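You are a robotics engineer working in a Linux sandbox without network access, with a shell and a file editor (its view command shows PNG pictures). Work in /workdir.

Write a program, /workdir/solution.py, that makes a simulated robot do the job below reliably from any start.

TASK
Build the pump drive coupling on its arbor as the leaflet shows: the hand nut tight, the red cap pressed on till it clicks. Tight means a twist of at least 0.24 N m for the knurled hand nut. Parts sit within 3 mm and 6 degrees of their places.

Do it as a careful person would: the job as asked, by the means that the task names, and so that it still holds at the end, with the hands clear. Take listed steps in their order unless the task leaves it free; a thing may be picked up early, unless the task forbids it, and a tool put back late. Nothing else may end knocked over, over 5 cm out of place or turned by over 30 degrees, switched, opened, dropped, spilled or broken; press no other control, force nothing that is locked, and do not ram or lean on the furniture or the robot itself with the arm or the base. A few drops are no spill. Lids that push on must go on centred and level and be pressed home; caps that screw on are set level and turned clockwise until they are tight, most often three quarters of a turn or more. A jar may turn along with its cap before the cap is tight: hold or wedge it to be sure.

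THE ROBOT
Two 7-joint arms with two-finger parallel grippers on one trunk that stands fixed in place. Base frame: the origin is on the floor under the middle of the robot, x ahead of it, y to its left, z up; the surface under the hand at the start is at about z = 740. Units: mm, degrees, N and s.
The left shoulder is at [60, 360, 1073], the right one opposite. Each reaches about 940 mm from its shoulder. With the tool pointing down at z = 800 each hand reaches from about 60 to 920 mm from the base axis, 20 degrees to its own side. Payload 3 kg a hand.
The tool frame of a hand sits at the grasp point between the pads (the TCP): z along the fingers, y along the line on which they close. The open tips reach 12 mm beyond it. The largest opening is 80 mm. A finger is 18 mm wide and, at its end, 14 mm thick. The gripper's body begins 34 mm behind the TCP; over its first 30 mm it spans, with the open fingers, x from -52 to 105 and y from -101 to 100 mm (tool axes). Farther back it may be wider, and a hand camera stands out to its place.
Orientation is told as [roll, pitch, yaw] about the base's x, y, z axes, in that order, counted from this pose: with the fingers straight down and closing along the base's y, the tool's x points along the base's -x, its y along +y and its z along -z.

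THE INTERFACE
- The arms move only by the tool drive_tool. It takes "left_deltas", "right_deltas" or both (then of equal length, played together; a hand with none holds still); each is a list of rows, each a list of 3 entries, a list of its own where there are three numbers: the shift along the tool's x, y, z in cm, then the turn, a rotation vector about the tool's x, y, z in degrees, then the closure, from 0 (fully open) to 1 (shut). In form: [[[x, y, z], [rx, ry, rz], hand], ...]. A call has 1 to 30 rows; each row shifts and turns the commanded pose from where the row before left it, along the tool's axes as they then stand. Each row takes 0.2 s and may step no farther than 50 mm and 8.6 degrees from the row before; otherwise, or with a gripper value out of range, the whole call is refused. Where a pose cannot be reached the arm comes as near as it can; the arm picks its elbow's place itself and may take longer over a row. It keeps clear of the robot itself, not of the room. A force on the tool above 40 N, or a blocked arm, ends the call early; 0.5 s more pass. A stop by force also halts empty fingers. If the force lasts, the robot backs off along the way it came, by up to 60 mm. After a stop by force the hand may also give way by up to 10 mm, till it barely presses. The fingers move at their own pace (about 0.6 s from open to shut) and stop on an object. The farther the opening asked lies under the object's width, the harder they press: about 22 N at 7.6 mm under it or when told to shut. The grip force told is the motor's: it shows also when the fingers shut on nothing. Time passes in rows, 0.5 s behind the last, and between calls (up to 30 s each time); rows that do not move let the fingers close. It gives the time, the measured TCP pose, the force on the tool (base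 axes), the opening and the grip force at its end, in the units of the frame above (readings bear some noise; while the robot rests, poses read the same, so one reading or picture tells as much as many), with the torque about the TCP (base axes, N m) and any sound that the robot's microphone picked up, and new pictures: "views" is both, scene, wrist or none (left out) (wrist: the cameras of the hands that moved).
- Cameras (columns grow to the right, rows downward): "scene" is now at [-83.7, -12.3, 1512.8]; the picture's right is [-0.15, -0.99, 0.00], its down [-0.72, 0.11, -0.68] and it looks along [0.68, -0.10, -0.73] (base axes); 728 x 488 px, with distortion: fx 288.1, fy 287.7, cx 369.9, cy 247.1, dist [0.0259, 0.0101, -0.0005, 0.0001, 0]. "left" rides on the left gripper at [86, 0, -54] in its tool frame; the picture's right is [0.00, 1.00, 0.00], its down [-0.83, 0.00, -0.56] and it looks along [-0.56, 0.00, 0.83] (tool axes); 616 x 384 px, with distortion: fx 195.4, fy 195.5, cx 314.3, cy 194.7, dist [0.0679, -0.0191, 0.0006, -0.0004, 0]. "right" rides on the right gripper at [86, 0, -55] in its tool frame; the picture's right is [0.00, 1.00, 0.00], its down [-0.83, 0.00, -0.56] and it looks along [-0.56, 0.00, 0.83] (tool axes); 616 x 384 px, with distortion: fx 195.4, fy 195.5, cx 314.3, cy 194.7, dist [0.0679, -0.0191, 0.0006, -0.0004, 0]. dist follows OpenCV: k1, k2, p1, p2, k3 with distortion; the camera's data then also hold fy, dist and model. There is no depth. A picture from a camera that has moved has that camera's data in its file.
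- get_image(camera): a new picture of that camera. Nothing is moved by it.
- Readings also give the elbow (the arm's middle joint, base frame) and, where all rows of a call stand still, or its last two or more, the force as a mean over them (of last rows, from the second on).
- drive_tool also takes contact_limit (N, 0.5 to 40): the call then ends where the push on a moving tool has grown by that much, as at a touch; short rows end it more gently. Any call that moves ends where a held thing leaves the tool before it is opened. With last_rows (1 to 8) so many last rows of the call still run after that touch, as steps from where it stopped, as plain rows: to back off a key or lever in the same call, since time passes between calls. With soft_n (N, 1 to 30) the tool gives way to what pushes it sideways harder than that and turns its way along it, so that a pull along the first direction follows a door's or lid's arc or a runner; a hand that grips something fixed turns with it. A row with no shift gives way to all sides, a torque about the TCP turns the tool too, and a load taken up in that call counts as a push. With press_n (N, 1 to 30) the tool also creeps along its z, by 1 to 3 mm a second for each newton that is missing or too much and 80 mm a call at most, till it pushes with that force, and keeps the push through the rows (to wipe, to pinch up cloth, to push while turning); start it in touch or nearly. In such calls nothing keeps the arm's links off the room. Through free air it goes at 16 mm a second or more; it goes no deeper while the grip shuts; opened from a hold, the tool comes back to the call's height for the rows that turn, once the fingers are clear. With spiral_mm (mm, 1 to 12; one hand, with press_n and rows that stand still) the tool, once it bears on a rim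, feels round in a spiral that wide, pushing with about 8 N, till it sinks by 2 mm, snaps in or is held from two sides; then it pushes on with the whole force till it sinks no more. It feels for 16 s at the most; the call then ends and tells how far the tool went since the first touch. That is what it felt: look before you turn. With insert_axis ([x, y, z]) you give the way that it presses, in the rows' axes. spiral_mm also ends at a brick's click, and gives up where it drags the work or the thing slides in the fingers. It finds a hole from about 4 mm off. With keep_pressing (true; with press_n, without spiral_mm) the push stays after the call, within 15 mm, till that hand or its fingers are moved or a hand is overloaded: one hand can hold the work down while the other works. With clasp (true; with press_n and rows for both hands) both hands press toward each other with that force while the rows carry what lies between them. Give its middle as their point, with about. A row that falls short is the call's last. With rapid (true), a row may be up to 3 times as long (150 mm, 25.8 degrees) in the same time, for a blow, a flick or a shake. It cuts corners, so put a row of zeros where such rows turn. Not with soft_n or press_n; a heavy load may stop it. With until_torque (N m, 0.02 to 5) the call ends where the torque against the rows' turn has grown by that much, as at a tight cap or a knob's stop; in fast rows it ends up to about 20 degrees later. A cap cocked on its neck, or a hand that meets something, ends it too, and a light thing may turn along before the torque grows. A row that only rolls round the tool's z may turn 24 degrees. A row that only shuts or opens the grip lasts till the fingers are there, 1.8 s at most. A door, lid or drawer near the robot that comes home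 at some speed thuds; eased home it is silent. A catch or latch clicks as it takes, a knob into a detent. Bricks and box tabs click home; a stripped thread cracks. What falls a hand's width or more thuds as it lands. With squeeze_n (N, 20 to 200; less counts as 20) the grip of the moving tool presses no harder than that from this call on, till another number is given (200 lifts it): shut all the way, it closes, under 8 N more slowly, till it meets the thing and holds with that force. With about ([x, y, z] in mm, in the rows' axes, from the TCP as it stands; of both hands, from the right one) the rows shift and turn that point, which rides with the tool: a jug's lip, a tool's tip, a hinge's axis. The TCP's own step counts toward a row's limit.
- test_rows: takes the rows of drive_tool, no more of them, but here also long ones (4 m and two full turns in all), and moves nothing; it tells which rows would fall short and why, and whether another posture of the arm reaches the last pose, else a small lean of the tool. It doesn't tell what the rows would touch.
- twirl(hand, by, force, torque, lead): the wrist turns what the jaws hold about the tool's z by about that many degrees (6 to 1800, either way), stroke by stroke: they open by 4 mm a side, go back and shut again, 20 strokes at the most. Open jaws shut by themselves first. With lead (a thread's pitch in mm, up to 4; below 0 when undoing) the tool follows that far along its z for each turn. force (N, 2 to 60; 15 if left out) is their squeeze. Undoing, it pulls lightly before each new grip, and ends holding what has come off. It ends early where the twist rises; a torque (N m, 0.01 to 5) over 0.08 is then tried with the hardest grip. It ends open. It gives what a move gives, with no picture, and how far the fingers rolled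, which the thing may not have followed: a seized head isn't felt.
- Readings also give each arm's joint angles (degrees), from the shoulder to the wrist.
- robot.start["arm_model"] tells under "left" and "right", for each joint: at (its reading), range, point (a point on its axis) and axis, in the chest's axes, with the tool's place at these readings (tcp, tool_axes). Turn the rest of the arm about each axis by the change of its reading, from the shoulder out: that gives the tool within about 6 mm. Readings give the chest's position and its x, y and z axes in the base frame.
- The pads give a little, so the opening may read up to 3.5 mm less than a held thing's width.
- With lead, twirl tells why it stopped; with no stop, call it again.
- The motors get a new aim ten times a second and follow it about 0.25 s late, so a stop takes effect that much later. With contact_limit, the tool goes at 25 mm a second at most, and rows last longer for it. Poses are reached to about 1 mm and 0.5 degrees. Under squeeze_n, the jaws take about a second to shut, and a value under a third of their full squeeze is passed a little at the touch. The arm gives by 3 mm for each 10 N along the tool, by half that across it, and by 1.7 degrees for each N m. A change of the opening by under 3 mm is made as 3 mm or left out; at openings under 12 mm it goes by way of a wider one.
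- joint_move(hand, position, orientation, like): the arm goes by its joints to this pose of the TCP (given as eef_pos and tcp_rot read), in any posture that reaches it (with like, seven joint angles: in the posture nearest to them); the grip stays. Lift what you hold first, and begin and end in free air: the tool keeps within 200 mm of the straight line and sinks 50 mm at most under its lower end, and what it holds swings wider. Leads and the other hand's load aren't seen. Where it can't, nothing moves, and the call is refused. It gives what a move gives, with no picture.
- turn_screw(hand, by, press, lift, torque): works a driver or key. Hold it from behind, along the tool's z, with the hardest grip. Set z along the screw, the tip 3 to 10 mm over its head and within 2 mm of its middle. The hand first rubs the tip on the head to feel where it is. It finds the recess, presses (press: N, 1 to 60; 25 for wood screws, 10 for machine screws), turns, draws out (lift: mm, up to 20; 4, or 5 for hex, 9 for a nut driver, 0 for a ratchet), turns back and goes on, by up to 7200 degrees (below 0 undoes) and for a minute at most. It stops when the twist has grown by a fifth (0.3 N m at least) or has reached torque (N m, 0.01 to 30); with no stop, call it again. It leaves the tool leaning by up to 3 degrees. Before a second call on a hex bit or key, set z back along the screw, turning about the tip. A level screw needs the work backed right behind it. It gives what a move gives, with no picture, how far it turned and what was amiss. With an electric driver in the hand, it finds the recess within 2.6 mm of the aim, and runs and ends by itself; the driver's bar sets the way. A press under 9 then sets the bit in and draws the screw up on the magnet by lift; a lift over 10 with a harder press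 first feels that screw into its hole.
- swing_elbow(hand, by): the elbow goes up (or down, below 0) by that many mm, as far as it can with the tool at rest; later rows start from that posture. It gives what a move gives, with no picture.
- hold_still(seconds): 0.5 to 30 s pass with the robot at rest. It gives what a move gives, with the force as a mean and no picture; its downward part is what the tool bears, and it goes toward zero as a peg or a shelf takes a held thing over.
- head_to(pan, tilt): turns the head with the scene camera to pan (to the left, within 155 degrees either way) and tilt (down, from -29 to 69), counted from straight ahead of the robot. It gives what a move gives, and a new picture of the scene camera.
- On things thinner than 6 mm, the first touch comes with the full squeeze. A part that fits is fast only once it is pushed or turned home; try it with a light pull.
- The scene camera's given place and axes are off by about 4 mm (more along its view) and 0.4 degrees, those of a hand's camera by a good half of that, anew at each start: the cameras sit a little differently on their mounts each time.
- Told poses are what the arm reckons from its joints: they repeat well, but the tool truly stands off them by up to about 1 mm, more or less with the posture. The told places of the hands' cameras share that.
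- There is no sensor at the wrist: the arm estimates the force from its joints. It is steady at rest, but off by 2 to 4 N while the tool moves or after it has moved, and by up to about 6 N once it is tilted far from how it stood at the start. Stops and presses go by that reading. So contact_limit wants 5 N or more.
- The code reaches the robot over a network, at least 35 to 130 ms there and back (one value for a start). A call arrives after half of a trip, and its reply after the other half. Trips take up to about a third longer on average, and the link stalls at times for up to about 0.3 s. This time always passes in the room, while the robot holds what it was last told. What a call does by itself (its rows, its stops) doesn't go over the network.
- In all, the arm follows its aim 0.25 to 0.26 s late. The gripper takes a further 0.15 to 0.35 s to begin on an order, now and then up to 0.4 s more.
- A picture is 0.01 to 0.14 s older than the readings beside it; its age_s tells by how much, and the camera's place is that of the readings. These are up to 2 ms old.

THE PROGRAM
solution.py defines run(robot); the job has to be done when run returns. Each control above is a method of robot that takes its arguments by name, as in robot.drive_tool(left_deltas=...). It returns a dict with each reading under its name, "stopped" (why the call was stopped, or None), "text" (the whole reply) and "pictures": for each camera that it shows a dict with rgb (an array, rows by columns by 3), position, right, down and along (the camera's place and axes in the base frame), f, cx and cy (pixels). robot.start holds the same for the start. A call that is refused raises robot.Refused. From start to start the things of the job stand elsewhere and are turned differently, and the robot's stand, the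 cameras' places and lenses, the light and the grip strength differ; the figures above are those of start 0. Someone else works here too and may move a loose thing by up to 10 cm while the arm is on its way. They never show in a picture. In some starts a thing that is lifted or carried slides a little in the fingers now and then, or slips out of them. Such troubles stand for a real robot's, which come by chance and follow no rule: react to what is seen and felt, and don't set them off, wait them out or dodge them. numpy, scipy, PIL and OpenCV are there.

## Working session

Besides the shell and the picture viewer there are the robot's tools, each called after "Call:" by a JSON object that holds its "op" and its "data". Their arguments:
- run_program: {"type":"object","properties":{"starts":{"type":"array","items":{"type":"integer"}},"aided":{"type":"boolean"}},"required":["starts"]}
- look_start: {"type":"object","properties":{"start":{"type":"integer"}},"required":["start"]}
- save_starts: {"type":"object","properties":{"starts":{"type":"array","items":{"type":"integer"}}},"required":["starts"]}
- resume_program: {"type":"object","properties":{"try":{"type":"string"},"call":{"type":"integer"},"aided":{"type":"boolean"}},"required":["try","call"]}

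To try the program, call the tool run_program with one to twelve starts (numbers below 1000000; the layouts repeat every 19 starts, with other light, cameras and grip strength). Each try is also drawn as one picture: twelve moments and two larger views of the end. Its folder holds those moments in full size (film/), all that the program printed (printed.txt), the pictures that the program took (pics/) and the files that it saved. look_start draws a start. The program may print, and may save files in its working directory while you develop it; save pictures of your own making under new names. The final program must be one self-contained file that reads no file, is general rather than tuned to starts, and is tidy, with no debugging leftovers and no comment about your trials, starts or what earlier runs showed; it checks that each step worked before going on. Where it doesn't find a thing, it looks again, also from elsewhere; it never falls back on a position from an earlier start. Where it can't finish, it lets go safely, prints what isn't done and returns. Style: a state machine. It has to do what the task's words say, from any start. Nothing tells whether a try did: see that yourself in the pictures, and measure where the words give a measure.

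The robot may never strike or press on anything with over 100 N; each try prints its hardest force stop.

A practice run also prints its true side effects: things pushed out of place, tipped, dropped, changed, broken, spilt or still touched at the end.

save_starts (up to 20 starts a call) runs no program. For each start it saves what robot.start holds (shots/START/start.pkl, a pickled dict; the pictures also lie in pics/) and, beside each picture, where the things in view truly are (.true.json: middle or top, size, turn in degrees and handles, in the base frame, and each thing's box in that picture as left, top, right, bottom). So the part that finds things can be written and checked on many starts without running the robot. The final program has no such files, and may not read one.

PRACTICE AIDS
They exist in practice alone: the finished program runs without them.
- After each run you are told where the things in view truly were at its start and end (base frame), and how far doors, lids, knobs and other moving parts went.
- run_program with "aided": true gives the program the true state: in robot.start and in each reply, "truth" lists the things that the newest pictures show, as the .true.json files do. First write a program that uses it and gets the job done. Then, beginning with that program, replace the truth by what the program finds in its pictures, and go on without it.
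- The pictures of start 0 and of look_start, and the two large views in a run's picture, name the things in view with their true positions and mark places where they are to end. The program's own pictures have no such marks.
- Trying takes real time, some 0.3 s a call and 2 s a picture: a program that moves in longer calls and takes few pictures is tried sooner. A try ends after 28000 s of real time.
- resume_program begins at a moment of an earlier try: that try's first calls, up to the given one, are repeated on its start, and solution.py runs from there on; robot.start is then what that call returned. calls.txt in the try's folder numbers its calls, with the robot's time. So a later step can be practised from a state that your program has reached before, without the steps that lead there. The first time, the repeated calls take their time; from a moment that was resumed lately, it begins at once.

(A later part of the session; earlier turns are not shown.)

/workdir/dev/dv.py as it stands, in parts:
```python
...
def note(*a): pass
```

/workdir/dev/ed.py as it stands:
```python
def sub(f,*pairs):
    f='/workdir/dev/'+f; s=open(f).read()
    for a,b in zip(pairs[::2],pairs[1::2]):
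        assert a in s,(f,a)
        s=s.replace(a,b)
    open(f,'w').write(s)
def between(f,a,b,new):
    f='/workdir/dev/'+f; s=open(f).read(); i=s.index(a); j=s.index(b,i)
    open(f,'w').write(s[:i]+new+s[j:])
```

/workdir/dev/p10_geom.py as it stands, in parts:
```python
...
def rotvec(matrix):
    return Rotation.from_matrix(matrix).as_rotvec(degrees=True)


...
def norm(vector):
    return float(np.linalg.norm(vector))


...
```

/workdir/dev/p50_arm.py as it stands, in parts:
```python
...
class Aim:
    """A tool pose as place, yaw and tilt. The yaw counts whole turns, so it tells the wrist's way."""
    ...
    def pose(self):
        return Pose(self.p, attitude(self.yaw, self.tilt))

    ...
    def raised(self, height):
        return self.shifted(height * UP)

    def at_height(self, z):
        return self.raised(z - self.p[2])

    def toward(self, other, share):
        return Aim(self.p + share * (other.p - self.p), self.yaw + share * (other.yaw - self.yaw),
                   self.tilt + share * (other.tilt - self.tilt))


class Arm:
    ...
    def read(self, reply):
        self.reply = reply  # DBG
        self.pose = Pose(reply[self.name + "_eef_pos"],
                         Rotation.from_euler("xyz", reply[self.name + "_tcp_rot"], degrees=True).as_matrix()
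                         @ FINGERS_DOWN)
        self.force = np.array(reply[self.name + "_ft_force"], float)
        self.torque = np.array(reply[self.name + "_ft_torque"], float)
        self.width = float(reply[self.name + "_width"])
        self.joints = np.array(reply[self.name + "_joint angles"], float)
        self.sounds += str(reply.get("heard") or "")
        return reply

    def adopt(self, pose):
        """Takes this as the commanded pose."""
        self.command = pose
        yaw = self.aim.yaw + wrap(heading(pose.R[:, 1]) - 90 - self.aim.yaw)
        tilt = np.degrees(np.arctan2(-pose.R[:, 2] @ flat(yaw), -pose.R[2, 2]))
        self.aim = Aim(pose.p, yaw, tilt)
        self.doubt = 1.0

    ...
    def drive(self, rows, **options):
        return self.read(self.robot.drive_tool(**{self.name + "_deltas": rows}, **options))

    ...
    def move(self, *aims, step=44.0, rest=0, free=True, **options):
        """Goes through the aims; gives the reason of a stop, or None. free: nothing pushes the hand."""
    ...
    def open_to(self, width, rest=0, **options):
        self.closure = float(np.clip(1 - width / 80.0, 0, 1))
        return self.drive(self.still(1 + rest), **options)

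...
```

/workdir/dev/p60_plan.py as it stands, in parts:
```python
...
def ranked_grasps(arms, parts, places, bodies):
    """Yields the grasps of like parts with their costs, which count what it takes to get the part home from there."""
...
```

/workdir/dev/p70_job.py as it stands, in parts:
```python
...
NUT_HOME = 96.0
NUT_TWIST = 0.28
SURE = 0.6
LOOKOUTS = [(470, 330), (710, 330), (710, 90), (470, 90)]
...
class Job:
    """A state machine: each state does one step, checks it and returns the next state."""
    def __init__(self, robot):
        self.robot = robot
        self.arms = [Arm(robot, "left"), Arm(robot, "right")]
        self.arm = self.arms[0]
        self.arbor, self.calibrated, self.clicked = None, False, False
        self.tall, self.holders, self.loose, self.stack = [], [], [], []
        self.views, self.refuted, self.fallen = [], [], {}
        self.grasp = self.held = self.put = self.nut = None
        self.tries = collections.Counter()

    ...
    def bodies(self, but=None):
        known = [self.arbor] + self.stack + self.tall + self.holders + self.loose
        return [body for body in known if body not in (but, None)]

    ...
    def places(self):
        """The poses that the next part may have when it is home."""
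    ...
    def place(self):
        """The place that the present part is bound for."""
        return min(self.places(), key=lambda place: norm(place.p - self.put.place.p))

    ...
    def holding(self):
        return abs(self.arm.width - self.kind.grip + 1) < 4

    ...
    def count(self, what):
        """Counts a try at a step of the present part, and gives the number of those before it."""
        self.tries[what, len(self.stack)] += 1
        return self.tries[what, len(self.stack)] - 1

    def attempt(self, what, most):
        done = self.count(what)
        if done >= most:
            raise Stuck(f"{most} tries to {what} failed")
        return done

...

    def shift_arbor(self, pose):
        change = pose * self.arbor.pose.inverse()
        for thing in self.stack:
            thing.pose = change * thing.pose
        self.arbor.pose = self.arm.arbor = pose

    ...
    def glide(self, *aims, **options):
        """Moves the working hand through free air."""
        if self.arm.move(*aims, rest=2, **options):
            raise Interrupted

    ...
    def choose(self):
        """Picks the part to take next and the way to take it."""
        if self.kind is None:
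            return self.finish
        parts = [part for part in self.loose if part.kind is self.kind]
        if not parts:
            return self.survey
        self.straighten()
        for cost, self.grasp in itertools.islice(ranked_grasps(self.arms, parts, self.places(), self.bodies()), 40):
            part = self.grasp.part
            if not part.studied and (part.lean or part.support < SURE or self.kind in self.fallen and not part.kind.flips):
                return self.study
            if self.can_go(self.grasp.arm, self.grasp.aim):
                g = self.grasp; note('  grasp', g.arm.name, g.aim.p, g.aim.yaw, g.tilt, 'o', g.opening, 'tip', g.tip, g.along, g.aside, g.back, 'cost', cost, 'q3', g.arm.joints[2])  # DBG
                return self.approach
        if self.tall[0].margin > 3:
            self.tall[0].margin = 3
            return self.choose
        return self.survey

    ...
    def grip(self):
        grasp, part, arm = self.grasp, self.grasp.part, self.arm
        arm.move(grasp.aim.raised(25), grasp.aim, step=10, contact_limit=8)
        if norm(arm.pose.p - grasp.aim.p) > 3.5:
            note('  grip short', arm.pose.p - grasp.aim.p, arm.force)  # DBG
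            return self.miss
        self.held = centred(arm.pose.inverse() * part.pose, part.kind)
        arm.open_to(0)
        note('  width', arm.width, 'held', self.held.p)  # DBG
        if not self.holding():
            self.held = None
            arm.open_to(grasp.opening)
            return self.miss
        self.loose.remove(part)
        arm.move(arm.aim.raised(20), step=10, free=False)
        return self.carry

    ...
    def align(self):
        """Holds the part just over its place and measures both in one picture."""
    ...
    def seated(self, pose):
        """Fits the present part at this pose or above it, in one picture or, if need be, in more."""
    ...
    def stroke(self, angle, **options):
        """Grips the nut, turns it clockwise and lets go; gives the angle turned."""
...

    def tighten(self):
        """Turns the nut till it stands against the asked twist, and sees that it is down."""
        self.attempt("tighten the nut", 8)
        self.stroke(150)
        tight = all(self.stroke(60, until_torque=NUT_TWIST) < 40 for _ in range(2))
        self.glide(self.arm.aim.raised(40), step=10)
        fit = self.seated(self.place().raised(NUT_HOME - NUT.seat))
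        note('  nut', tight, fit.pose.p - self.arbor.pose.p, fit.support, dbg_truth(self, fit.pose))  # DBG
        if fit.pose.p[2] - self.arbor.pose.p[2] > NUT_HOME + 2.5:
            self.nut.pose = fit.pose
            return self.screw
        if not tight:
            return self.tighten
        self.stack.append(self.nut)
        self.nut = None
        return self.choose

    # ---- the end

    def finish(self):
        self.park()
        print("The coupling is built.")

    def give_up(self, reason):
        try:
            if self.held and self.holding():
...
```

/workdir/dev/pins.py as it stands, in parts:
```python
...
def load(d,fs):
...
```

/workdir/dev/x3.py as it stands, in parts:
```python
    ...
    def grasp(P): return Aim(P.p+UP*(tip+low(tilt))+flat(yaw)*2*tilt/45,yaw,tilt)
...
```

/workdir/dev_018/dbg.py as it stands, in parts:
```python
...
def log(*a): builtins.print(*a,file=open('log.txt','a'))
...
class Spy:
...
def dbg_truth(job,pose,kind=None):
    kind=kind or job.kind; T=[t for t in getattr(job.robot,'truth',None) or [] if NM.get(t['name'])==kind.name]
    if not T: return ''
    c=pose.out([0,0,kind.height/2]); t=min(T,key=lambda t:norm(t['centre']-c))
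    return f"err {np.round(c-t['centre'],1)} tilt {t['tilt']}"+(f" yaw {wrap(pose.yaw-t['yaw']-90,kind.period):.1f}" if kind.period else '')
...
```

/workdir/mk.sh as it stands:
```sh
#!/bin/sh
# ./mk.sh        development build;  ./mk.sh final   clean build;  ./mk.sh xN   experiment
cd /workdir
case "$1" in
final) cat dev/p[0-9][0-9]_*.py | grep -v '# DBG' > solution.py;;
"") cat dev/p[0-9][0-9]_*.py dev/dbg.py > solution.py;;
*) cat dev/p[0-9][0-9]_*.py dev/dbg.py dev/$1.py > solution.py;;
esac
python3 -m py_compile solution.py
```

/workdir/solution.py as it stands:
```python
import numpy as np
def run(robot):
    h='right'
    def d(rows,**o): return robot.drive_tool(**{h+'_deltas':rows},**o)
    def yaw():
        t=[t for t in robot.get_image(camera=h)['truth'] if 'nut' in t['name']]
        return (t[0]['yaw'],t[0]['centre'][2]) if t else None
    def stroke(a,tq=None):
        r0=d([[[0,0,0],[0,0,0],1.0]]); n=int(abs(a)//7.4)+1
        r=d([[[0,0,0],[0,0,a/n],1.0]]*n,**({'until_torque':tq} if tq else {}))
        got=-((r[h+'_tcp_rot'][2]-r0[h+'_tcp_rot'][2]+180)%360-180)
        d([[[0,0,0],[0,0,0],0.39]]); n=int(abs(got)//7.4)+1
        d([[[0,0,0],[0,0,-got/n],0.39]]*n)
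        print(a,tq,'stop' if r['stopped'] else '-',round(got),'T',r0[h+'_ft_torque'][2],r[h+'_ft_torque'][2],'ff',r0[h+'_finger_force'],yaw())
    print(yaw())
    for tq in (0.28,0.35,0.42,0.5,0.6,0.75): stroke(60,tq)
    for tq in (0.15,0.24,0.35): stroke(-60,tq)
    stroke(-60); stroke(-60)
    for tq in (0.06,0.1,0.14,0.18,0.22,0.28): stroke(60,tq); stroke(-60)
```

Call:
{"op": "resume_program", "data": {"try": "027_start18", "call": 596, "aided": true}}

```text
start 18: the program ran to its end; ended at 1510 s after 116 calls; force stops 0; side effects: none; picture: runs/028_start18/film.png
truly, at the start (base frame, mm): drive pin middle [770.0, 66.0, 762.0], turned 137.0 degrees; coupling bush middle [696.0, -172.0, 757.0], turned 147.0 degrees; drive pin middle [506.0, 301.0, 762.0], turned -44.0 degrees; coupling bush middle [760.0, -360.0, 757.0], turned -108.0 degrees; drive pin middle [728.0, 237.0, 762.0], turned 58.0 degrees; coupling bush middle [762.0, 26.0, 757.0], turned -179.0 degrees; drive pin middle [632.0, -104.0, 762.0], turned -107.0 degrees; coupling bush middle [886.0, -396.0, 757.0], turned 5.0 degrees; square-bore drive hub middle [889.0, 323.0, 753.0], turned 85.0 degrees; spacer collar middle [660.0, 318.0, 745.0], turned 88.0 degrees; pump-side hub middle [420.0, -174.0, 756.0], turned -118.0 degrees; thrust washer middle [668.0, -283.0, 754.0], turned -121.0 degrees; knurled hand nut middle [539.0, -206.0, 748.0], turned -96.0 degrees; thread guard cap middle [717.0, 326.0, 747.0], turned -114.0 degrees; pin rack middle [775.0, 240.0, 750.0], turned -90.0 degrees; washer stand middle [668.0, -283.0, 746.0], turned -121.0 degrees
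truly, at the end (base frame, mm): drive pin middle [658.0, -40.0, 788.0], turned 160.0 degrees; coupling bush middle [710.0, -42.0, 793.0], turned 7.0 degrees; drive pin middle [659.0, 12.0, 788.0], turned -85.0 degrees; coupling bush middle [712.0, 10.0, 793.0], turned -49.0 degrees; drive pin middle [712.0, 11.0, 788.0], turned 118.0 degrees; coupling bush middle [659.0, -40.0, 793.0], turned -154.0 degrees; drive pin middle [711.0, -42.0, 788.0], turned 135.0 degrees; coupling bush middle [660.0, 12.0, 793.0], turned -46.0 degrees; square-bore drive hub middle [685.0, -15.0, 777.0], turned 89.0 degrees; spacer collar middle [685.0, -15.0, 795.0], turned -3.0 degrees; pump-side hub middle [685.0, -15.0, 816.0], turned -92.0 degrees; thrust washer middle [685.0, -14.0, 834.0], turned 13.0 degrees; knurled hand nut middle [685.0, -15.0, 845.0], turned 116.0 degrees; thread guard cap middle [717.0, 326.0, 747.0], turned -114.0 degrees; coupling leaflet middle [941.0, -84.0, 873.0], turned -89.0 degrees; washer stand middle [668.0, -283.0, 746.0], turned -121.0 degrees
(-120.0, 844.0)
60 0.28 stop 0 T -0.14 0.19 ff 23.0 (-120.0, 844.0)
60 0.35 - 60 T 0.06 0.34 ff 22.8 (-121.0, 844.0)
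60 0.42 stop 33 T -0.02 0.07 ff 23.2 (-121.0, 844.0)
60 0.5 - 60 T 0.09 0.29 ff 22.6 (-121.0, 844.0)
60 0.6 - 60 T -0.07 0.27 ff 23.0 (-122.0, 844.0)
60 0.75 - 60 T 0.26 0.13 ff 23.1 (-122.0, 844.0)
-60 0.15 stop -1 T 0.2 -0.31 ff 22.6 (-122.0, 844.0)
-60 0.24 stop -2 T 0.06 0.1 ff 23.1 (-121.0, 844.0)
-60 0.35 - -60 T -0.11 -0.19 ff 23.0 (-64.0, 844.0)
-60 None - -60 T 0.21 0.1 ff 23.2 (-3.0, 844.0)
-60 None - -60 T -0.05 -0.29 ff 23.2 (57.0, 845.0)
60 0.06 - 60 T 0.01 -0.05 ff 23.3 (-3.0, 844.0)
-60 None - -60 T -0.14 -0.17 ff 23.1 (57.0, 845.0)
60 0.1 stop 2 T -0.21 0.04 ff 22.7 (55.0, 845.0)
-60 None - -60 T -0.04 -0.17 ff 22.9 (115.0, 845.0)
60 0.14 - 60 T -0.04 -0.17 ff 22.8 (55.0, 845.0)
-60 None - -60 T -0.19 -0.16 ff 23.5 (116.0, 845.0)
60 0.18 - 60 T -0.02 0.04 ff 22.4 (56.0, 845.0)
-60 None - -60 T 0.0 -0.13 ff 23.1 (116.0, 845.0)
60 0.22 - 60 T -0.01 -0.2 ff 23.3 (56.0, 845.0)
-60 None - -60 T -0.26 -0.29 ff 23.0 (116.0, 845.0)
60 0.28 - 60 T -0.05 -0.12 ff 22.8 (56.0, 845.0)
-60 None - -60 T -0.19 -0.18 ff 23.1 (116.0, 845.0)
```

```bash
cd /workdir; python3 - <<E
import pickle,glob
o=[]
for d in sorted(glob.glob('runs/0[12]*')):
    fs=sorted(glob.glob(d+'/v*align.pkl'))
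    if fs:
        x=pickle.load(open(fs[0],'rb')); o.append((round(x['last'][x['h']+'_finger_force']),int(d.split('start')[1])))
print(sorted(set(o)))
E
n=$(grep -n "TEST" runs/027_start15/log.txt | head -1 | cut -d: -f1); sed -n "$((n-2)),$((n+95))p" runs/027_start15/log.txt | grep -v " pic \| stock " | cut -c1-190
```

```text
[(21, 3), (23, 18), (26, 2), (26, 13), (27, 5), (27, 12), (27, 13), (29, 17), (30, 11), (31, 11), (33, 4), (34, 4), (34, 8), (34, 16), (35, 1), (35, 8), (37, 9), (39, 14), (40, 10), (40, 14), (42, 6), (42, 15), (44, 7)]
  inspect [-0.02 -0.48  1.2 ] 0.0 0.98 56 err [-1.1 -0.8  0.1] tilt 0
STATE choose bush 520.7
   TEST right hand : row 4 (row 4: joint 2, 7 at its end (1 is at the shoulder); short by 32.0 mm and 0.0 degrees; no clear posture reaches th
   TEST right hand : row 4 (row 4: joint 2, 7 at its end (1 is at the shoulder); short by 40.0 mm and 0.0 degrees; no clear posture reaches th
   TEST right hand : row 4 (row 4: joint 2, 7 at its end (1 is at the shoulder); short by 30.0 mm and 0.0 degrees; another posture of the arm 
   TEST right hand : row 4 (row 4: joint 2, 7 at its end (1 is at the shoulder); short by 26.0 mm and 0.0 degrees; no clear posture reaches th
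   TEST right hand : row 4 (row 4: joint 2, 7 at its end (1 is at the shoulder); short by 31.0 mm and 0.0 degrees; no clear posture reaches th
STATE choose bush 520.7
   TEST right hand : row 4 (row 4: joint 2, 7 at its end (1 is at the shoulder); short by 42.0 mm and 0.0 degrees; no clear posture reaches th
   TEST right hand : row 4 (row 4: joint 2, 7 at its end (1 is at the shoulder); short by 36.0 mm and 0.0 degrees; no clear posture reaches th
   TEST right hand : row 4 (row 4: joint 2, 7 at its end (1 is at the shoulder); short by 32.0 mm and 0.0 degrees; no clear posture reaches th
  grasp right [ 950.06 -397.44  772.67] 200.0 49 o 80 tip 18 0 24 0 cost 93.11 q3 0.6
STATE approach bush 520.7
   nb bush [ 0.29 -0.09  0.  ] 0.96 53
  close [ 0.36 -0.07  0.05] 0.0 0.92 77 err [-1.5 -1.  -0.4] tilt 0
STATE grip bush 538.3
  grip short [-0.91  0.3   6.38] [-0.1 -2.5  2. ]
STATE miss bush 540.3
STATE survey bush 542.5
  untwist [-10.4  -2.3   9.1  90.5   0.3  91.5  -1.1]
STATE take_stock bush 580.6
STATE choose bush 580.6
STATE study bush 580.6
  untwist [-6.8 -2.   5.5 90.1  0.4 92.1 -1.3]
  study [-1.22 -1.31 -0.08] 0 [0. 0. 1.] 0.48 err [-1.9 -0.9 -0.6] tilt 0
STATE choose bush 607.3
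   TEST right hand : row 8 (row 8: joint 2, 7 at its end (1 is at the shoulder); short by 40.0 mm and 0.0 degrees; no clear posture reaches th
   TEST right hand : row 8 (row 8: joint 2, 7 at its end (1 is at the shoulder); short by 39.0 mm and 0.0 degrees; no clear posture reaches th
   TEST right hand : row 8 (row 8: joint 2, 7 at its end (1 is at the shoulder); short by 5.0 mm and 0.0 degrees; another posture of the arm r
   TEST right hand : row 8 (row 8: joint 2, 7 at its end (1 is at the shoulder); short by 30.0 mm and 0.0 degrees; no clear posture reaches th
  grasp right [ 947.57 -398.55  772.78] 200.0 45 o 80 tip 18 0 24 4 cost 104.16 q3 6.4
STATE approach bush 607.3
   nb bush [0.15 0.38 0.  ] 0.94 54
  close [ 0.46 -0.08  0.04] 0.0 0.89 82 err [-1.4 -1.  -0.5] tilt 0
STATE grip bush 624.6
  width 22.4 held [-19.47  -0.    28.02]
STATE carry bush 629.0
  put 195 44.8 0.0 cost 4.6
STATE align bush 634.1
  register [-0.85 -0.12  0.14] 0.87 181
  inhand [-0.19 -0.55 -2.03] 0.04 0.87 49 err [-1.   0.2 -0.3] tilt 0
  host [0. 0. 0.] -0.0 0.0 0
STATE insert bush 639.9
   [308] stopped in row 19 (right hand): F changed by as much as was asked; ..
  down 0.9 True [-0.5 -3.4  2.9] [0.37 0.04]
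STATE release bush 644.5
STATE inspect bush 647.7
  register [0.07 0.   0.  ] 0.89 190
  inspect [-0.13 -0.08  1.05] 0.0 0.96 28 err [-2.1 -0.   0.1] tilt 0
STATE choose pump hub 647.7
  untwist [-4.  -2.1  2.9 90.2  0.  91.9 -1.2]
  grasp right [ 487.51 -280.02  768.73] 30.0 45 o 62 tip 14 0 0 0 cost 10.31 q3 2.9
STATE approach pump hub 658.5
   nb pump hub [-0.38 -0.61  0.04] 0.87 200
   nb washer [-0.51 -0.6  -0.  ] 0.79 34
   nb washer stand [ 1.52 -0.58 -0.01] 0.65 49
  close [-0.08  0.24  0.04] 31.39 0.66 290 err [-1.8 -0.4 -0.3] tilt 0 yaw 0.4
STATE grip pump hub 667.6
  width 39.3 held [-18.88  -0.    21.35]
STATE carry pump hub 673.0
  put 89.01 45.2 4.0 cost 3.29
STATE align pump hub 677.5
  register [0.   0.   0.45] 0.0 0
  inhand [ 1.58  1.62 -0.26] -0.21 0.85 242 err [-0.6 -0.9 -0.4] tilt 0 yaw 0.5
STATE insert pump hub 681.7
  down 4.7 False [1.8 2.1 0.3] [ 0.37 -0.42]
STATE release pump hub 689.1
STATE inspect pump hub 692.0
  register [ 0.86 -0.42  0.45] 0.94 88
  inspect [-0.25  0.2  -0.14] 0.17 0.77 231 err [-1.3 -0.3 -0.4] tilt 0 yaw -0.5
STATE choose washer 692.0
```

```bash
cd /workdir/dev; python3 - <<'E'
from ed import *
sub('p50_arm.py','''        self.joints = np.array(reply''','''        self.squeeze = float(reply[self.name + "_finger_force"])
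        self.joints = np.array(reply''')
sub('p70_job.py','NUT_TWIST = 0.28','NUT_TWIST = 0.26',
'''        arm.open_to(0)
        if not self.holding():
            arm.open_to(NUT.grip + 14)
''','''        arm.open_to(0)
        self.firm = arm.squeeze > FIRM_SQUEEZE
        if not self.holding():
            arm.open_to(NUT.grip + 14)
''','SURE = 0.6','FIRM_SQUEEZE = 30.0\nSURE = 0.6',
'self.arbor, self.calibrated, self.clicked = None, False, False','self.arbor, self.calibrated, self.firm, self.clicked = None, False, False, False',
'self.views, self.refuted, self.fallen = [], [], {}','self.views, self.refuted, self.fruitless = [], [], []\n        self.fallen, self.unconfirmed = {}, []')
between('p70_job.py','    def tighten(self):','    # ---- the end','''    def tighten(self):
        """Turns the nut till it stands against the asked twist, and sees that it is down. A weak grip takes more goes."""
        last = self.attempt("tighten the nut", 8) >= 5
        for _ in range(1 if self.firm else 4):
            self.stroke(150)
        tight = all(self.stroke(60, until_torque=NUT_TWIST) < 40 for _ in range(2))
        self.glide(self.arm.aim.raised(40), step=10)
        fit = self.seated(self.place().raised(NUT_HOME - NUT.seat))
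        note('  nut', tight, fit.pose.p - self.arbor.pose.p, fit.support, dbg_truth(self, fit.pose))  # DBG
        if fit.pose.p[2] - self.arbor.pose.p[2] > NUT_HOME + 2.5:
            self.nut.pose = fit.pose
            return self.screw
        if not tight and not last:
            return self.tighten
        if not tight:
            self.unconfirmed.append("the nut is down, but the fingers slip on it below the asked twist")
        self.stack.append(self.nut)
        self.nut = None
        return self.choose

''')
sub('p70_job.py','''        print("The coupling is built.")
''','''        print(f"Not done: {'; '.join(self.unconfirmed)}." if self.unconfirmed else "The coupling is built.")
''',
'''        for cost, self.grasp in itertools.islice(ranked_grasps(self.arms, parts, self.places(), self.bodies()), 40):
''','''        options = ranked_grasps(self.arms, parts, self.places(), self.bodies())
        for cost, self.grasp in itertools.islice((two for two in options if not self.tried_in_vain(two[1])), 60):
''',
'''    def shift_arbor(self, pose):''','''    def tried_in_vain(self, grasp):
        """Tells whether the hand has failed to get down to a grasp much like this one."""
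        aim = grasp.aim
        return any(arm is grasp.arm and norm(other.p - aim.p) < 8 and abs(other.yaw - aim.yaw) < 12
                   and abs(other.tilt - aim.tilt) < 3 for arm, other in self.fruitless)

    def shift_arbor(self, pose):''',
'''        arm.move(grasp.aim.raised(25), grasp.aim, step=10, contact_limit=8)
        if norm(arm.pose.p - grasp.aim.p) > 3.5:
            note('  grip short', arm.pose.p - grasp.aim.p, arm.force)  # DBG
            return self.miss
''','''        touched = arm.move(grasp.aim.raised(25), grasp.aim, step=10, contact_limit=8)
        if norm(arm.pose.p - grasp.aim.p) > 3.5:
            note('  grip short', arm.pose.p - grasp.aim.p, arm.force, touched)  # DBG
            self.fruitless.append((arm, grasp.aim))
            self.glide(arm.aim.at_height(TRAVEL))
            return self.miss if touched else self.choose
''')
E
cat > x6.py <<'E'

class DropJob(Job):
    def carry(self):
        if self.holding() and len(self.stack) in DROPS and self.count('dropped')<DROPS[len(self.stack)]:
            a=self.arm; f=RNG.uniform(0,0.6)
            a.move(a.aim.at_height(TRAVEL))
            end=Aim(self.arbor.pose.p,a.aim.yaw,a.aim.tilt).at_height(TRAVEL); mid=a.aim.toward(end,f); mid.tilt+=RNG.uniform(20,60)*(abs(mid.tilt)<30)
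            a.move(mid); a.closure=0.0; a.move(mid.toward(end,0.25),step=15,rest=3); log('   DROP (test) at',mid.p)
            return self.lost
        return Job.carry(self)
def run(robot):
    global RNG,DROPS
    RNG=np.random.default_rng(int(abs(robot.start['left_eef_pos'][0])*10))
    DROPS={11:1,12:1,13:1}
    DropJob(Spy(robot)).run()
E
cd ..; ./mk.sh x6
```

```text
(no output)
```

Call:
{"op": "run_program", "data": {"starts": [3,8,10,12,16,17], "aided": true}}

```text
start 3: the program ran to its end; ended at 1590 s after 663 calls; force stops 0; side effects: none; picture: runs/029_start3/film.png
truly, at the start (base frame, mm): drive pin middle [632.0, 63.0, 762.0], turned -21.0 degrees; coupling bush middle [772.0, -164.0, 757.0], turned -131.0 degrees; drive pin middle [701.0, 61.0, 762.0], turned -102.0 degrees; coupling bush middle [708.0, -290.0, 757.0], turned 6.0 degrees; drive pin middle [574.0, 355.0, 762.0], turned 177.0 degrees; coupling bush middle [795.0, -344.0, 757.0], turned 18.0 degrees; drive pin middle [631.0, 101.0, 762.0], turned 66.0 degrees; coupling bush middle [791.0, -412.0, 757.0], turned -135.0 degrees; square-bore drive hub middle [524.0, 30.0, 753.0], turned 54.0 degrees; spacer collar middle [543.0, 244.0, 745.0], turned 135.0 degrees; pump-side hub middle [515.0, -211.0, 756.0], turned -157.0 degrees; thrust washer middle [702.0, -420.0, 754.0], turned -76.0 degrees; knurled hand nut middle [743.0, -227.0, 748.0], turned 120.0 degrees; thread guard cap middle [665.0, 132.0, 747.0], turned -151.0 degrees; pin rack middle [775.0, 190.0, 750.0], turned -90.0 degrees
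truly, at the end (base frame, mm): drive pin middle [711.0, -91.0, 788.0], turned 159.0 degrees; coupling bush middle [659.0, -91.0, 793.0], turned -61.0 degrees; drive pin middle [659.0, -90.0, 788.0], turned -144.0 degrees; coupling bush middle [711.0, -91.0, 793.0], turned -93.0 degrees; drive pin middle [659.0, -38.0, 788.0], turned 15.0 degrees; coupling bush middle [659.0, -38.0, 793.0], turned 7.0 degrees; drive pin middle [711.0, -38.0, 788.0], turned -65.0 degrees; coupling bush middle [711.0, -38.0, 793.0], turned 146.0 degrees; square-bore drive hub middle [685.0, -64.0, 777.0], turned 90.0 degrees; pump-side hub middle [685.0, -65.0, 816.0], turned -91.0 degrees; thrust washer middle [685.0, -65.0, 834.0], turned -36.0 degrees; knurled hand nut middle [685.0, -65.0, 844.0], turned 144.0 degrees; thread guard cap middle [395.0, 7.0, 747.0], turned -104.0 degrees
Not done: cap (10 tries to set the part on its place failed).

start 8: the program ran to its end; ended at 1356 s after 663 calls; force stops 0; side effects: cp nut is still touched; picture: runs/029_start8/film.png
truly, at the start (base frame, mm): drive pin middle [892.0, 210.0, 762.0], turned 112.0 degrees; coupling bush middle [781.0, -26.0, 757.0], turned -125.0 degrees; drive pin middle [674.0, 110.0, 762.0], turned -8.0 degrees; coupling bush middle [725.0, -18.0, 757.0], turned 39.0 degrees; drive pin middle [516.0, 276.0, 762.0], turned -106.0 degrees; coupling bush middle [494.0, -100.0, 757.0], turned 15.0 degrees; drive pin middle [628.0, 92.0, 762.0], turned -161.0 degrees; coupling bush middle [688.0, -462.0, 757.0], turned 98.0 degrees; square-bore drive hub middle [488.0, 144.0, 753.0], turned 108.0 degrees; spacer collar middle [539.0, -23.0, 745.0], turned 11.0 degrees; pump-side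 hub middle [694.0, -284.0, 756.0], turned 29.0 degrees; thrust washer middle [487.0, -377.0, 754.0], turned -53.0 degrees; knurled hand nut middle [512.0, -218.0, 748.0], turned -158.0 degrees; thread guard cap middle [592.0, 87.0, 747.0], turned 140.0 degrees; washer stand middle [487.0, -377.0, 746.0], turned -53.0 degrees; pin rack middle [725.0, 190.0, 750.0], turned -90.0 degrees
truly, at the end (base frame, mm): coupling bush middle [609.0, -38.0, 793.0], turned -139.0 degrees; coupling bush middle [608.0, -90.0, 793.0], turned 80.0 degrees; drive pin middle [609.0, -91.0, 788.0], turned -166.0 degrees; coupling bush middle [661.0, -39.0, 793.0], turned 26.0 degrees; coupling bush middle [660.0, -91.0, 793.0], turned 29.0 degrees; square-bore drive hub middle [635.0, -65.0, 777.0], turned -1.0 degrees; pump-side hub middle [635.0, -64.0, 816.0], turned -1.0 degrees; thrust washer middle [636.0, -65.0, 834.0], turned 3.0 degrees; thread guard cap middle [592.0, 87.0, 747.0], turned 140.0 degrees
Not done: nut, cap (8 tries to find the part where a hand can take it failed).

start 10: the program ran to its end; ended at 1220 s after 560 calls; force stops 0; side effects: none; picture: runs/029_start10/film.png
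truly, at the start (base frame, mm): drive pin middle [584.0, 212.0, 762.0], turned 166.0 degrees; coupling bush middle [544.0, -479.0, 757.0], turned -148.0 degrees; drive pin middle [460.0, 114.0, 762.0], turned 124.0 degrees; coupling bush middle [765.0, -174.0, 757.0], turned -26.0 degrees; drive pin middle [768.0, -44.0, 762.0], turned -138.0 degrees; coupling bush middle [760.0, -410.0, 757.0], turned 132.0 degrees; drive pin middle [608.0, 61.0, 762.0], turned 136.0 degrees; coupling bush middle [735.0, -467.0, 757.0], turned 122.0 degrees; square-bore drive hub middle [471.0, -72.0, 753.0], turned -95.0 degrees; spacer collar middle [538.0, 191.0, 745.0], turned -89.0 degrees; pump-side hub middle [678.0, -283.0, 756.0], turned -162.0 degrees; thrust washer middle [610.0, -447.0, 754.0], turned -91.0 degrees; knurled hand nut middle [565.0, -254.0, 748.0], turned 36.0 degrees; thread guard cap middle [498.0, 274.0, 747.0], turned -100.0 degrees; washer stand middle [610.0, -447.0, 746.0], turned -91.0 degrees; pin rack middle [725.0, 140.0, 750.0], turned -90.0 degrees
truly, at the end (base frame, mm): drive pin middle [609.0, -89.0, 788.0], turned 16.0 degrees; coupling bush middle [662.0, -89.0, 793.0], turned -148.0 degrees; drive pin middle [662.0, -142.0, 788.0], turned -27.0 degrees; coupling bush middle [609.0, -141.0, 793.0], turned 29.0 degrees; drive pin middle [609.0, -142.0, 788.0], turned -89.0 degrees; coupling bush middle [609.0, -89.0, 793.0], turned 139.0 degrees; drive pin middle [661.0, -89.0, 788.0], turned 68.0 degrees; coupling bush middle [661.0, -142.0, 793.0], turned 42.0 degrees; square-bore drive hub middle [635.0, -115.0, 777.0], turned -90.0 degrees; pump-side hub middle [635.0, -115.0, 816.0], turned 179.0 degrees; thrust washer middle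 [635.0, -115.0, 834.0], turned -44.0 degrees; knurled hand nut middle [635.0, -115.0, 844.0], turned 14.0 degrees; thread guard cap middle [635.0, -115.0, 863.0], turned -163.0 degrees
The coupling is built.

start 12: the program ran to its end; ended at 1529 s after 690 calls; force stops 0; side effects: none; picture: runs/029_start12/film.png
truly, at the start (base frame, mm): drive pin middle [530.0, 139.0, 762.0], turned 31.0 degrees; coupling bush middle [769.0, 14.0, 757.0], turned -113.0 degrees; drive pin middle [663.0, 320.0, 762.0], turned 142.0 degrees; coupling bush middle [706.0, -284.0, 757.0], turned 126.0 degrees; drive pin middle [669.0, -103.0, 762.0], turned -137.0 degrees; coupling bush middle [883.0, -338.0, 757.0], turned -160.0 degrees; drive pin middle [770.0, 335.0, 762.0], turned -8.0 degrees; coupling bush middle [781.0, -288.0, 757.0], turned -108.0 degrees; square-bore drive hub middle [466.0, 15.0, 753.0], turned 65.0 degrees; spacer collar middle [840.0, 255.0, 745.0], turned 27.0 degrees; pump-side hub middle [602.0, -198.0, 756.0], turned 31.0 degrees; thrust washer middle [506.0, -327.0, 754.0], turned -68.0 degrees; knurled hand nut middle [735.0, -152.0, 748.0], turned -122.0 degrees; thread guard cap middle [647.0, 149.0, 747.0], turned 102.0 degrees; pin rack middle [725.0, 240.0, 750.0], turned -90.0 degrees; washer stand middle [506.0, -327.0, 746.0], turned -68.0 degrees
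truly, at the end (base frame, mm): drive pin middle [661.0, -41.0, 788.0], turned -99.0 degrees; coupling bush middle [609.0, -41.0, 793.0], turned -79.0 degrees; drive pin middle [661.0, 11.0, 788.0], turned -158.0 degrees; coupling bush middle [661.0, -41.0, 793.0], turned 65.0 degrees; drive pin middle [609.0, 12.0, 788.0], turned -147.0 degrees; coupling bush middle [609.0, 12.0, 793.0], turned 135.0 degrees; drive pin middle [609.0, -41.0, 788.0], turned 2.0 degrees; coupling bush middle [662.0, 11.0, 793.0], turned 131.0 degrees; square-bore drive hub middle [635.0, -15.0, 777.0], turned 0.0 degrees; pump-side hub middle [635.0, -15.0, 816.0], turned 88.0 degrees; thrust washer middle [635.0, -15.0, 834.0], turned -38.0 degrees; knurled hand nut middle [635.0, -15.0, 844.0], turned -166.0 degrees; thread guard cap middle [635.0, -15.0, 863.0], turned -15.0 degrees
The coupling is built.

start 16: the program ran to its end; ended at 711 s after 350 calls; force stops 0; side effects: none; picture: runs/029_start16/film.png
truly, at the start (base frame, mm): drive pin middle [723.0, 279.0, 762.0], turned -76.0 degrees; coupling bush middle [756.0, -73.0, 757.0], turned 10.0 degrees; drive pin middle [542.0, 52.0, 762.0], turned -79.0 degrees; coupling bush middle [655.0, -90.0, 757.0], turned -90.0 degrees; drive pin middle [792.0, 38.0, 762.0], turned 155.0 degrees; coupling bush middle [759.0, -293.0, 757.0], turned 180.0 degrees; drive pin middle [597.0, 378.0, 762.0], turned -100.0 degrees; coupling bush middle [820.0, -138.0, 757.0], turned -127.0 degrees; square-bore drive hub middle [634.0, 275.0, 753.0], turned 92.0 degrees; spacer collar middle [503.0, 398.0, 745.0], turned 159.0 degrees; pump-side hub middle [555.0, -107.0, 756.0], turned -118.0 degrees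; thrust washer middle [674.0, -199.0, 754.0], turned -103.0 degrees; knurled hand nut middle [755.0, -213.0, 748.0], turned 140.0 degrees; thread guard cap middle [837.0, 338.0, 747.0], turned -104.0 degrees; washer stand middle [674.0, -199.0, 746.0], turned -103.0 degrees
truly, at the end (base frame, mm): coupling bush middle [659.0, 112.0, 793.0], turned 9.0 degrees; drive pin middle [659.0, 59.0, 788.0], turned -110.0 degrees; coupling bush middle [711.0, 112.0, 793.0], turned 100.0 degrees; drive pin middle [659.0, 112.0, 788.0], turned 117.0 degrees; coupling bush middle [711.0, 60.0, 793.0], turned 39.0 degrees; drive pin middle [711.0, 112.0, 788.0], turned 2.0 degrees; coupling bush middle [660.0, 59.0, 793.0], turned -88.0 degrees; square-bore drive hub middle [685.0, 86.0, 777.0], turned 90.0 degrees; pump-side hub middle [685.0, 85.0, 816.0], turned -89.0 degrees; thrust washer middle [685.0, 85.0, 834.0], turned -132.0 degrees; knurled hand nut middle [625.0, -272.0, 748.0], turned 102.0 degrees; thread guard cap middle [837.0, 338.0, 747.0], turned -104.0 degrees
Not done: nut, cap (row 1 steps farther than a row can; nothing moved).

start 17: the program ran to its end; ended at 650 s after 313 calls; force stops 1, the hardest at 40 N; side effects: none; picture: runs/029_start17/film.png
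truly, at the start (base frame, mm): drive pin middle [638.0, 253.0, 762.0], turned 82.0 degrees; coupling bush middle [685.0, -204.0, 757.0], turned -152.0 degrees; drive pin middle [720.0, -44.0, 762.0], turned 178.0 degrees; coupling bush middle [777.0, -193.0, 757.0], turned -64.0 degrees; drive pin middle [763.0, 58.0, 762.0], turned 113.0 degrees; coupling bush middle [456.0, 131.0, 757.0], turned 170.0 degrees; drive pin middle [752.0, 125.0, 762.0], turned 115.0 degrees; coupling bush middle [764.0, -353.0, 757.0], turned 166.0 degrees; square-bore drive hub middle [377.0, 244.0, 753.0], turned 165.0 degrees; spacer collar middle [798.0, 336.0, 745.0], turned -65.0 degrees; pump-side hub middle [617.0, -72.0, 756.0], turned 11.0 degrees; thrust washer middle [536.0, -204.0, 754.0], turned -123.0 degrees; knurled hand nut middle [834.0, -306.0, 748.0], turned -22.0 degrees; thread guard cap middle [767.0, 181.0, 747.0], turned -9.0 degrees; washer stand middle [536.0, -204.0, 746.0], turned -123.0 degrees; pin rack middle [725.0, 340.0, 750.0], turned -90.0 degrees
truly, at the end (base frame, mm): coupling bush middle [661.0, 112.0, 793.0], turned 67.0 degrees; drive pin middle [609.0, 111.0, 788.0], turned 168.0 degrees; coupling bush middle [610.0, 58.0, 793.0], turned 12.0 degrees; drive pin middle [609.0, 59.0, 788.0], turned 113.0 degrees; coupling bush middle [662.0, 60.0, 793.0], turned -180.0 degrees; drive pin middle [661.0, 112.0, 788.0], turned -86.0 degrees; coupling bush middle [608.0, 111.0, 793.0], turned -135.0 degrees; square-bore drive hub middle [635.0, 85.0, 777.0], turned 91.0 degrees; pump-side hub middle [635.0, 85.0, 816.0], turned 1.0 degrees; thrust washer middle [635.0, 85.0, 834.0], turned -87.0 degrees; knurled hand nut middle [641.0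, -401.0, 748.0], turned -50.0 degrees; thread guard cap middle [767.0, 181.0, 747.0], turned -9.0 degrees; washer stand middle [536.0, -204.0, 746.0], turned -123.0 degrees
The hand could not be taken clear.
Not done: nut, cap (row 1 steps farther than a row can; nothing moved).
```

```bash
cd /workdir; for s in 3 8 10 12 16 17; do python3 dev/tl.py 029_start$s 9000 | tr '\n' ' ' | sed 's/.*#pump hub//; s/!! TEST[^!#]*short by [0-9]*/!T/g' | cut -c1-2200; echo; done
```

```text
 g(r y50 t45 c11) p(t45) insp  #washer g(r y10 t0 c10) drop DROP LOST SURVEY STUDY st(l0 0.78 e[2.1 1. -0.2] t0) g(r y60 t0 c12) insp  #nut g(r y60 t0 c1) drop DROP LOST SURVEY s(0.64 e7 t159) T(nut [685, -428, 754] 159) STUDY st(l180 0.67 e[1.1 1.1 0.5] t159) g(r y30 t52 c54) STAGE set down [398.37 -1.73 767.06] 46.64 -30.0 STUDY st(l90 0.7 e[-0.3 -1.2 -1.1] t90) g(r y47 t45 c12) close(0.4 e[-0.5, -2.1, -1.1]) MISS SURVEY s(0.37 e1 t90) T(nut [404, 3, 758] 90) STUDY st(l90 0.4 e[-0.1 -0.3 -1.1] t90) g(r y45 t45 c20) close(0.49 e[1.8, 0.5, -1.1]) p(t-45) sp>0.5 insp insp nut True [0.17 -0.19 96.27] 0.73 err [1.8 0.9 0.5] tilt 0  #cap g(l y-70 t0 c6) drop DROP LOST SURVEY s(0.61 e1 t91) T(cap [544, 222, 748] 91) STUDY st(l90 0.87 e[-0.7 -1.2 0.2] t91) g(l y-108 t45 c20) p(t-45) sp>11.3 ih([4.42 0.09 3.45] 0.02 0.61 58 err [-0.7 -4.8 2.] tilt 179) sp>13.7 ih([7.11 0.02 0.59] -5.93 0.71 63 err [0. -11.1 2.2] tilt 179) sp>11.6 ih([-0.07 -0.03 -0.57] -0.03 0.78 59 err [-0.4 -10.8 -0.2] tilt 171) sp>11.1 ih([0.26 -0.03 -0.04] -0.06 0.8 59 err [-0.8 -10. -0.2] tilt 172) sp>11.0 ih([0.07 -0.08 -0.17] -0.04 0.78 61 err [-0.5 -10.5 -1.1] tilt 171) sp>10.9 ih([-0.16 -0. 0.77] 0.02 0.83 61 err [0.2 -10.9 -0.7] tilt 171) sp>11.8 ih([-0. -0.04 -0.45] -0.05 0.72 61 err [-0.1 -10.1 -0.4] tilt 171) sp>11.0 ih([-0.06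 -0.02 -0.3] -0.03 0.75 61 err [-0.5 -10.7 -0.9] tilt 171) sp>11.1 ih([-0.24 0.01 0.53] 0.02 0.77 61 err [-1. -10.1 -0.6] tilt 171) sp>11.7 set down [390.19 11.24 757.01] -46.64 -23.67 

 g(r y130 t45 c11) p(t45) insp  #washer g(r y40 t0 c9) drop DROP LOST SURVEY STUDY st(l0 0.78 e[-1. 0.7 -0.2] t0) g(r y50 t0 c12) insp  #nut g(r y60 t0 c1) drop DROP LOST SURVEY T(nut [63, -82, 157] 90) SURVEY SURVEY SURVEY SURVEY T(nut [63, -81, 157] 90) SURVEY SURVEY SURVEY SURVEY 

 g(r y130 t45 c11) p(t45) sp>0.7 insp  #washer g(r y0 t0 c10) DROP LOST SURVEY STUDY st(l0 0.81 e[-0.8 -1.4 -0.2] t0) g(r y20 t0 c12) ih([1.34 0.01 -1.37] -2.57 0.7 88 err [-0.3 0.6 -2.] tilt 0) insp  #nut g(r y60 t0 c0) drop DROP LOST SURVEY STUDY st(l0 0.8 e[-0.6 -2.3 -0.1] t0) g(r y40 t0 c0) insp insp nut True [-0.07 -0.41 96.1] 0.66 err [-0.8 -2.4 -0.1] tilt 0  #cap g(l y-60 t0 c6) drop DROP LOST SURVEY s(0.75 e1 t180) T(cap [522, 191, 747] 180) STUDY st(l180 0.8 e[0.4 1.2 -0.3] t180) g(l y-70 t45 c48) STAGE set down [398.35 1.75 755.44] -46.64 -23.53 STUDY st(l90 0.84 e[-1. -1.6 0.2] t91) g(l y-54 t45 c23) p(t-45) insp  #None 

 g(r y100 t45 c11) p(t45) insp  #washer g(r y20 t0 c10) drop DROP LOST SURVEY STUDY st(l0 0.84 e[-1.1 0.8 -0.2] t0) g(r y70 t0 c13) insp  #nut g(r y0 t0 c1) drop DROP LOST SURVEY s(0.82 e1 t180) T(nut [642, -114, 748] 180) STUDY st(l180 0.79 e[-1.4 0.1 -0.1] t180) g(r y-70 t52 c67) STAGE set down [398.67 -1.4 764.43] 46.64 -24.32 STUDY st(l90 0.85 e[1. 0.1 -1.1] t90) g(r y46 t45 c13) p(t-45) insp insp nut False [0.09 -0.39 96.32] 0.57 err [-1.3 -0. 0.2] tilt 0 insp nut True [-0.19 -0.22 96.26] 0.78 err [-1.3 0.5 0.] tilt 0  #cap g(l y-120 t0 c4) drop DROP LOST SURVEY s(0.72 e0 t180) T(cap [599, 125, 747] 180) STUDY st(l180 0.79 e[0.5 -0.5 -0.3] t180) g(l y40 t45 c50) STAGE set down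 [398.09 2.02 755.36] -46.64 -23.53 STUDY st(l0 0.75 e[-2.6 0.1 -1.3] t91) g(r y90 t0 c4) close(0.54 e[-3.5, -0.5, -1.4]) MISS SURVEY s(0.42 e1 t91) T(cap [398, -2, 748] 91) STUDY st(l90 0.41 e[-1.9 1. 0.2] t91) g(l y-36 t45 c29) p(t-45) insp  #None 

 g(l y-140 t45 c12) p(t45) insp  #washer g(r y-20 t0 c15) drop DROP LOST SURVEY STUDY st(l0 0.78 e[1. 1. -0.2] t0) elbow refused [600. -370. 1280.] 0.0 0.0 g(l y-50 t0 c15) ih([1.98 -0.48 -0.84] -2.69 0.61 88 err [-0.1 -2.8 -2.] tilt 0) insp(z-2.33 s0.74 n39 t[0.0])  #nut g(r y30 t0 c5) drop DROP LOST SURVEY s(0.6 e5 t180) T(nut [625, -272, 748] 180) STUDY 

 g(l y-140 t45 c12) p(t45) insp  #washer g(r y150 t0 c11) DROP LOST SURVEY STUDY st(l0 0.79 e[0.8 -0.2 -0.2] t0) g(r y70 t0 c13) insp  #nut g(r y50 t0 c6) drop !! [312] stopped in row 11 (right hand): F passed its limit at 40 N (the readings are from a 
```

```bash
cd /workdir; tail -42 runs/029_start16/log.txt | grep -v " stock " | cut -c1-250; tail -8 runs/029_start16/calls.txt; echo; tail -8 runs/029_start17/log.txt | cut -c1-420; grep -h "^   \[" runs/02[79]*/log.txt | sed 's/^ *\[[0-9]*\] //; s/[0-9.-]\+/N/g' | sort | uniq -c | sort -rn | cut -c1-260 | head -20
```

```text
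  put -75 -0.1 8.0 cost 4.95
STATE align washer 645.5
   pic 315
  register [ 0.72 -0.12 -0.07] 1.0 141
  inhand [ 1.98 -0.48 -0.84] -2.69 0.61 88 err [-0.1 -2.8 -2. ] tilt 0
STATE insert washer 651.9
  down 8.4 False [ 1.3 -2.9  2.1] [ 0.08 -0.97]
STATE release washer 655.6
STATE inspect washer 658.8
   pic 320
  register [ 0.04 -0.08  0.1 ] 0.96 150
  inspect [-0.41  0.41 -2.33] 0.0 0.74 39 err [-0.8 -0.4 -2.5] tilt 0
STATE choose nut 658.8
  untwist [-8.8 -2.3  7.4 90.5  0.4 91.5 -1.4]
  grasp right [ 753.93 -214.72  756.01] 30.0 0 o 57 tip 4 0 0 0 cost 4.86 q3 19.4
STATE approach nut 629.9
   pic 325
   nb nut [2.44 2.71 0.02] 0.87 60
   nb washer stand [ 0.46  2.52 -0.08] 0.9 109
   pic 327
  close [-0.11  0.17  0.09] 0.0 0.79 113 err [1.3 1.1 0. ] tilt 0
STATE grip nut 671.5
  width 34.9 held [-0.04  0.   16.78]
STATE carry nut 676.2
   DROP at [599.8, 370.1, 1280.0] [752.6, -197.4, 929.7]
   [333] heard: thud
   DROP (test) at [ 747.94 -176.61  930.  ]
STATE lost nut 683.4
STATE survey nut 685.5
   pic 340
   pic 342
   pic 344
   pic 346
STATE take_stock nut 702.4
   TILTED {'name': 'knurled hand nut', 'centre': [625.0, -272.0, 748.0], 'size': [34.0, 34.0, 16.0], 'yaw': 102.0, 'tilt': 180, 'foot_top_z': [740.0, 756.0]}
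STATE choose nut 702.4
STATE study nut 702.4
342 696.7 s get_image
343 699.5 s drive_tool
344 699.5 s get_image
345 702.4 s drive_tool
346 702.4 s get_image
347 709.8 s drive_tool
348 709.9 s test_rows
349 710.8 s drive_tool

   pic 305
  close [-0.46 -0.04  0.02] 0.0 0.68 105 err [ 0.9  0.2 -0.1] tilt 0
STATE grip nut 635.4
  width 35.0 held [-0.13  0.   16.48]
STATE carry nut 639.7
   DROP at [599.7, 370.4, 1280.3] [786.2, -214.7, 929.4]
   [311] heard: thud
   [312] stopped in row 11 (right hand): F passed its limit at 40 N (the readings are from after the stop); the commanded pose is now the measured one
     85 stopped in row N (left hand): F changed by as much as was asked; N
     56 stopped in row N (right hand): F changed by as much as was asked; N
     24 stopped in row N (right hand): the torque grew by the amount asked; the commanded pose is now the measured one
     12 heard: thud
     10 the left tool went since the first touch: [N, N, N]
      9 the left tool went since the first touch: [N, N, N] | stopped in row N (left hand): it sank and bears again, or is held from two sides; the commanded pose is now the measured one
      9 heard: snap
      8 the right tool went since the first touch: [N, N, N] | stopped in row N (right hand): it sank and bears again, or is held from two sides; the commanded pose is now the measured one
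      5 heard: thud | stopped in row N (right hand): the held thing left the tool; the commanded pose is now the measured one
      3 the left tool went since the first touch: [N, N, N] | heard: snap | stopped in row N (left hand): it sank and bears again, or is held from two sides; the commanded pose is now the measured one
      3 stopped in row N (right hand): the held thing left the tool; the commanded pose is now the measured one
      3 heard: thud | stopped in row N (left hand): the held thing left the tool; the commanded pose is now the measured one
      2 stopped in row N (left hand): the torque grew by the amount asked; the commanded pose is now the measured one
      2 stopped in row N (left hand): the held thing left the tool; the commanded pose is now the measured one
      1 stopped in row N (right hand): F passed its limit at N N (the readings are from after the stop); the commanded pose is now the measured one
      1 heard: thud, thud
```

```bash
cd /workdir; ./mk.sh; cat >> solution.py <<'E'

def run(robot):
    print(sorted(robot.start.keys()))
    robot.start.setdefault('arm_model',{'left':0,'right':0})
    a=Arm(robot,'right'); a.aim.yaw=50; a.adopt(a.pose); print(a.pose.p,a.pose.R,a.aim.yaw,a.aim.tilt,rotvec(a.command.R.T@a.aim.pose.R),a.joints,a.force)
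    for rows in ([[[0,0,0],[0,0,0],0]],[[[0,0,-1],[0,0,0],0]],[[[0,0,-4],[0,7,0],0]]):
        try: r=a.drive(rows); print(a.pose.p,r['stopped'])
        except robot.Refused as e: print('refused',e)
    b=Arm(robot,'left'); p0=b.pose.p.copy()
    for k in range(3):
        r=b.drive([[[-4,0,0],[0,0,0],0]]*4); print(b.pose.p-p0,r['stopped'],[l for l in r['text'].split('\n') if not l.startswith(('left','right','chest','head','time_s','truth'))])
    for k in range(3):
        r=b.drive([[[4,0,0],[0,0,0],0]]*4); print(b.pose.p-p0,r['stopped'])
E
```

```text
(no output)
```

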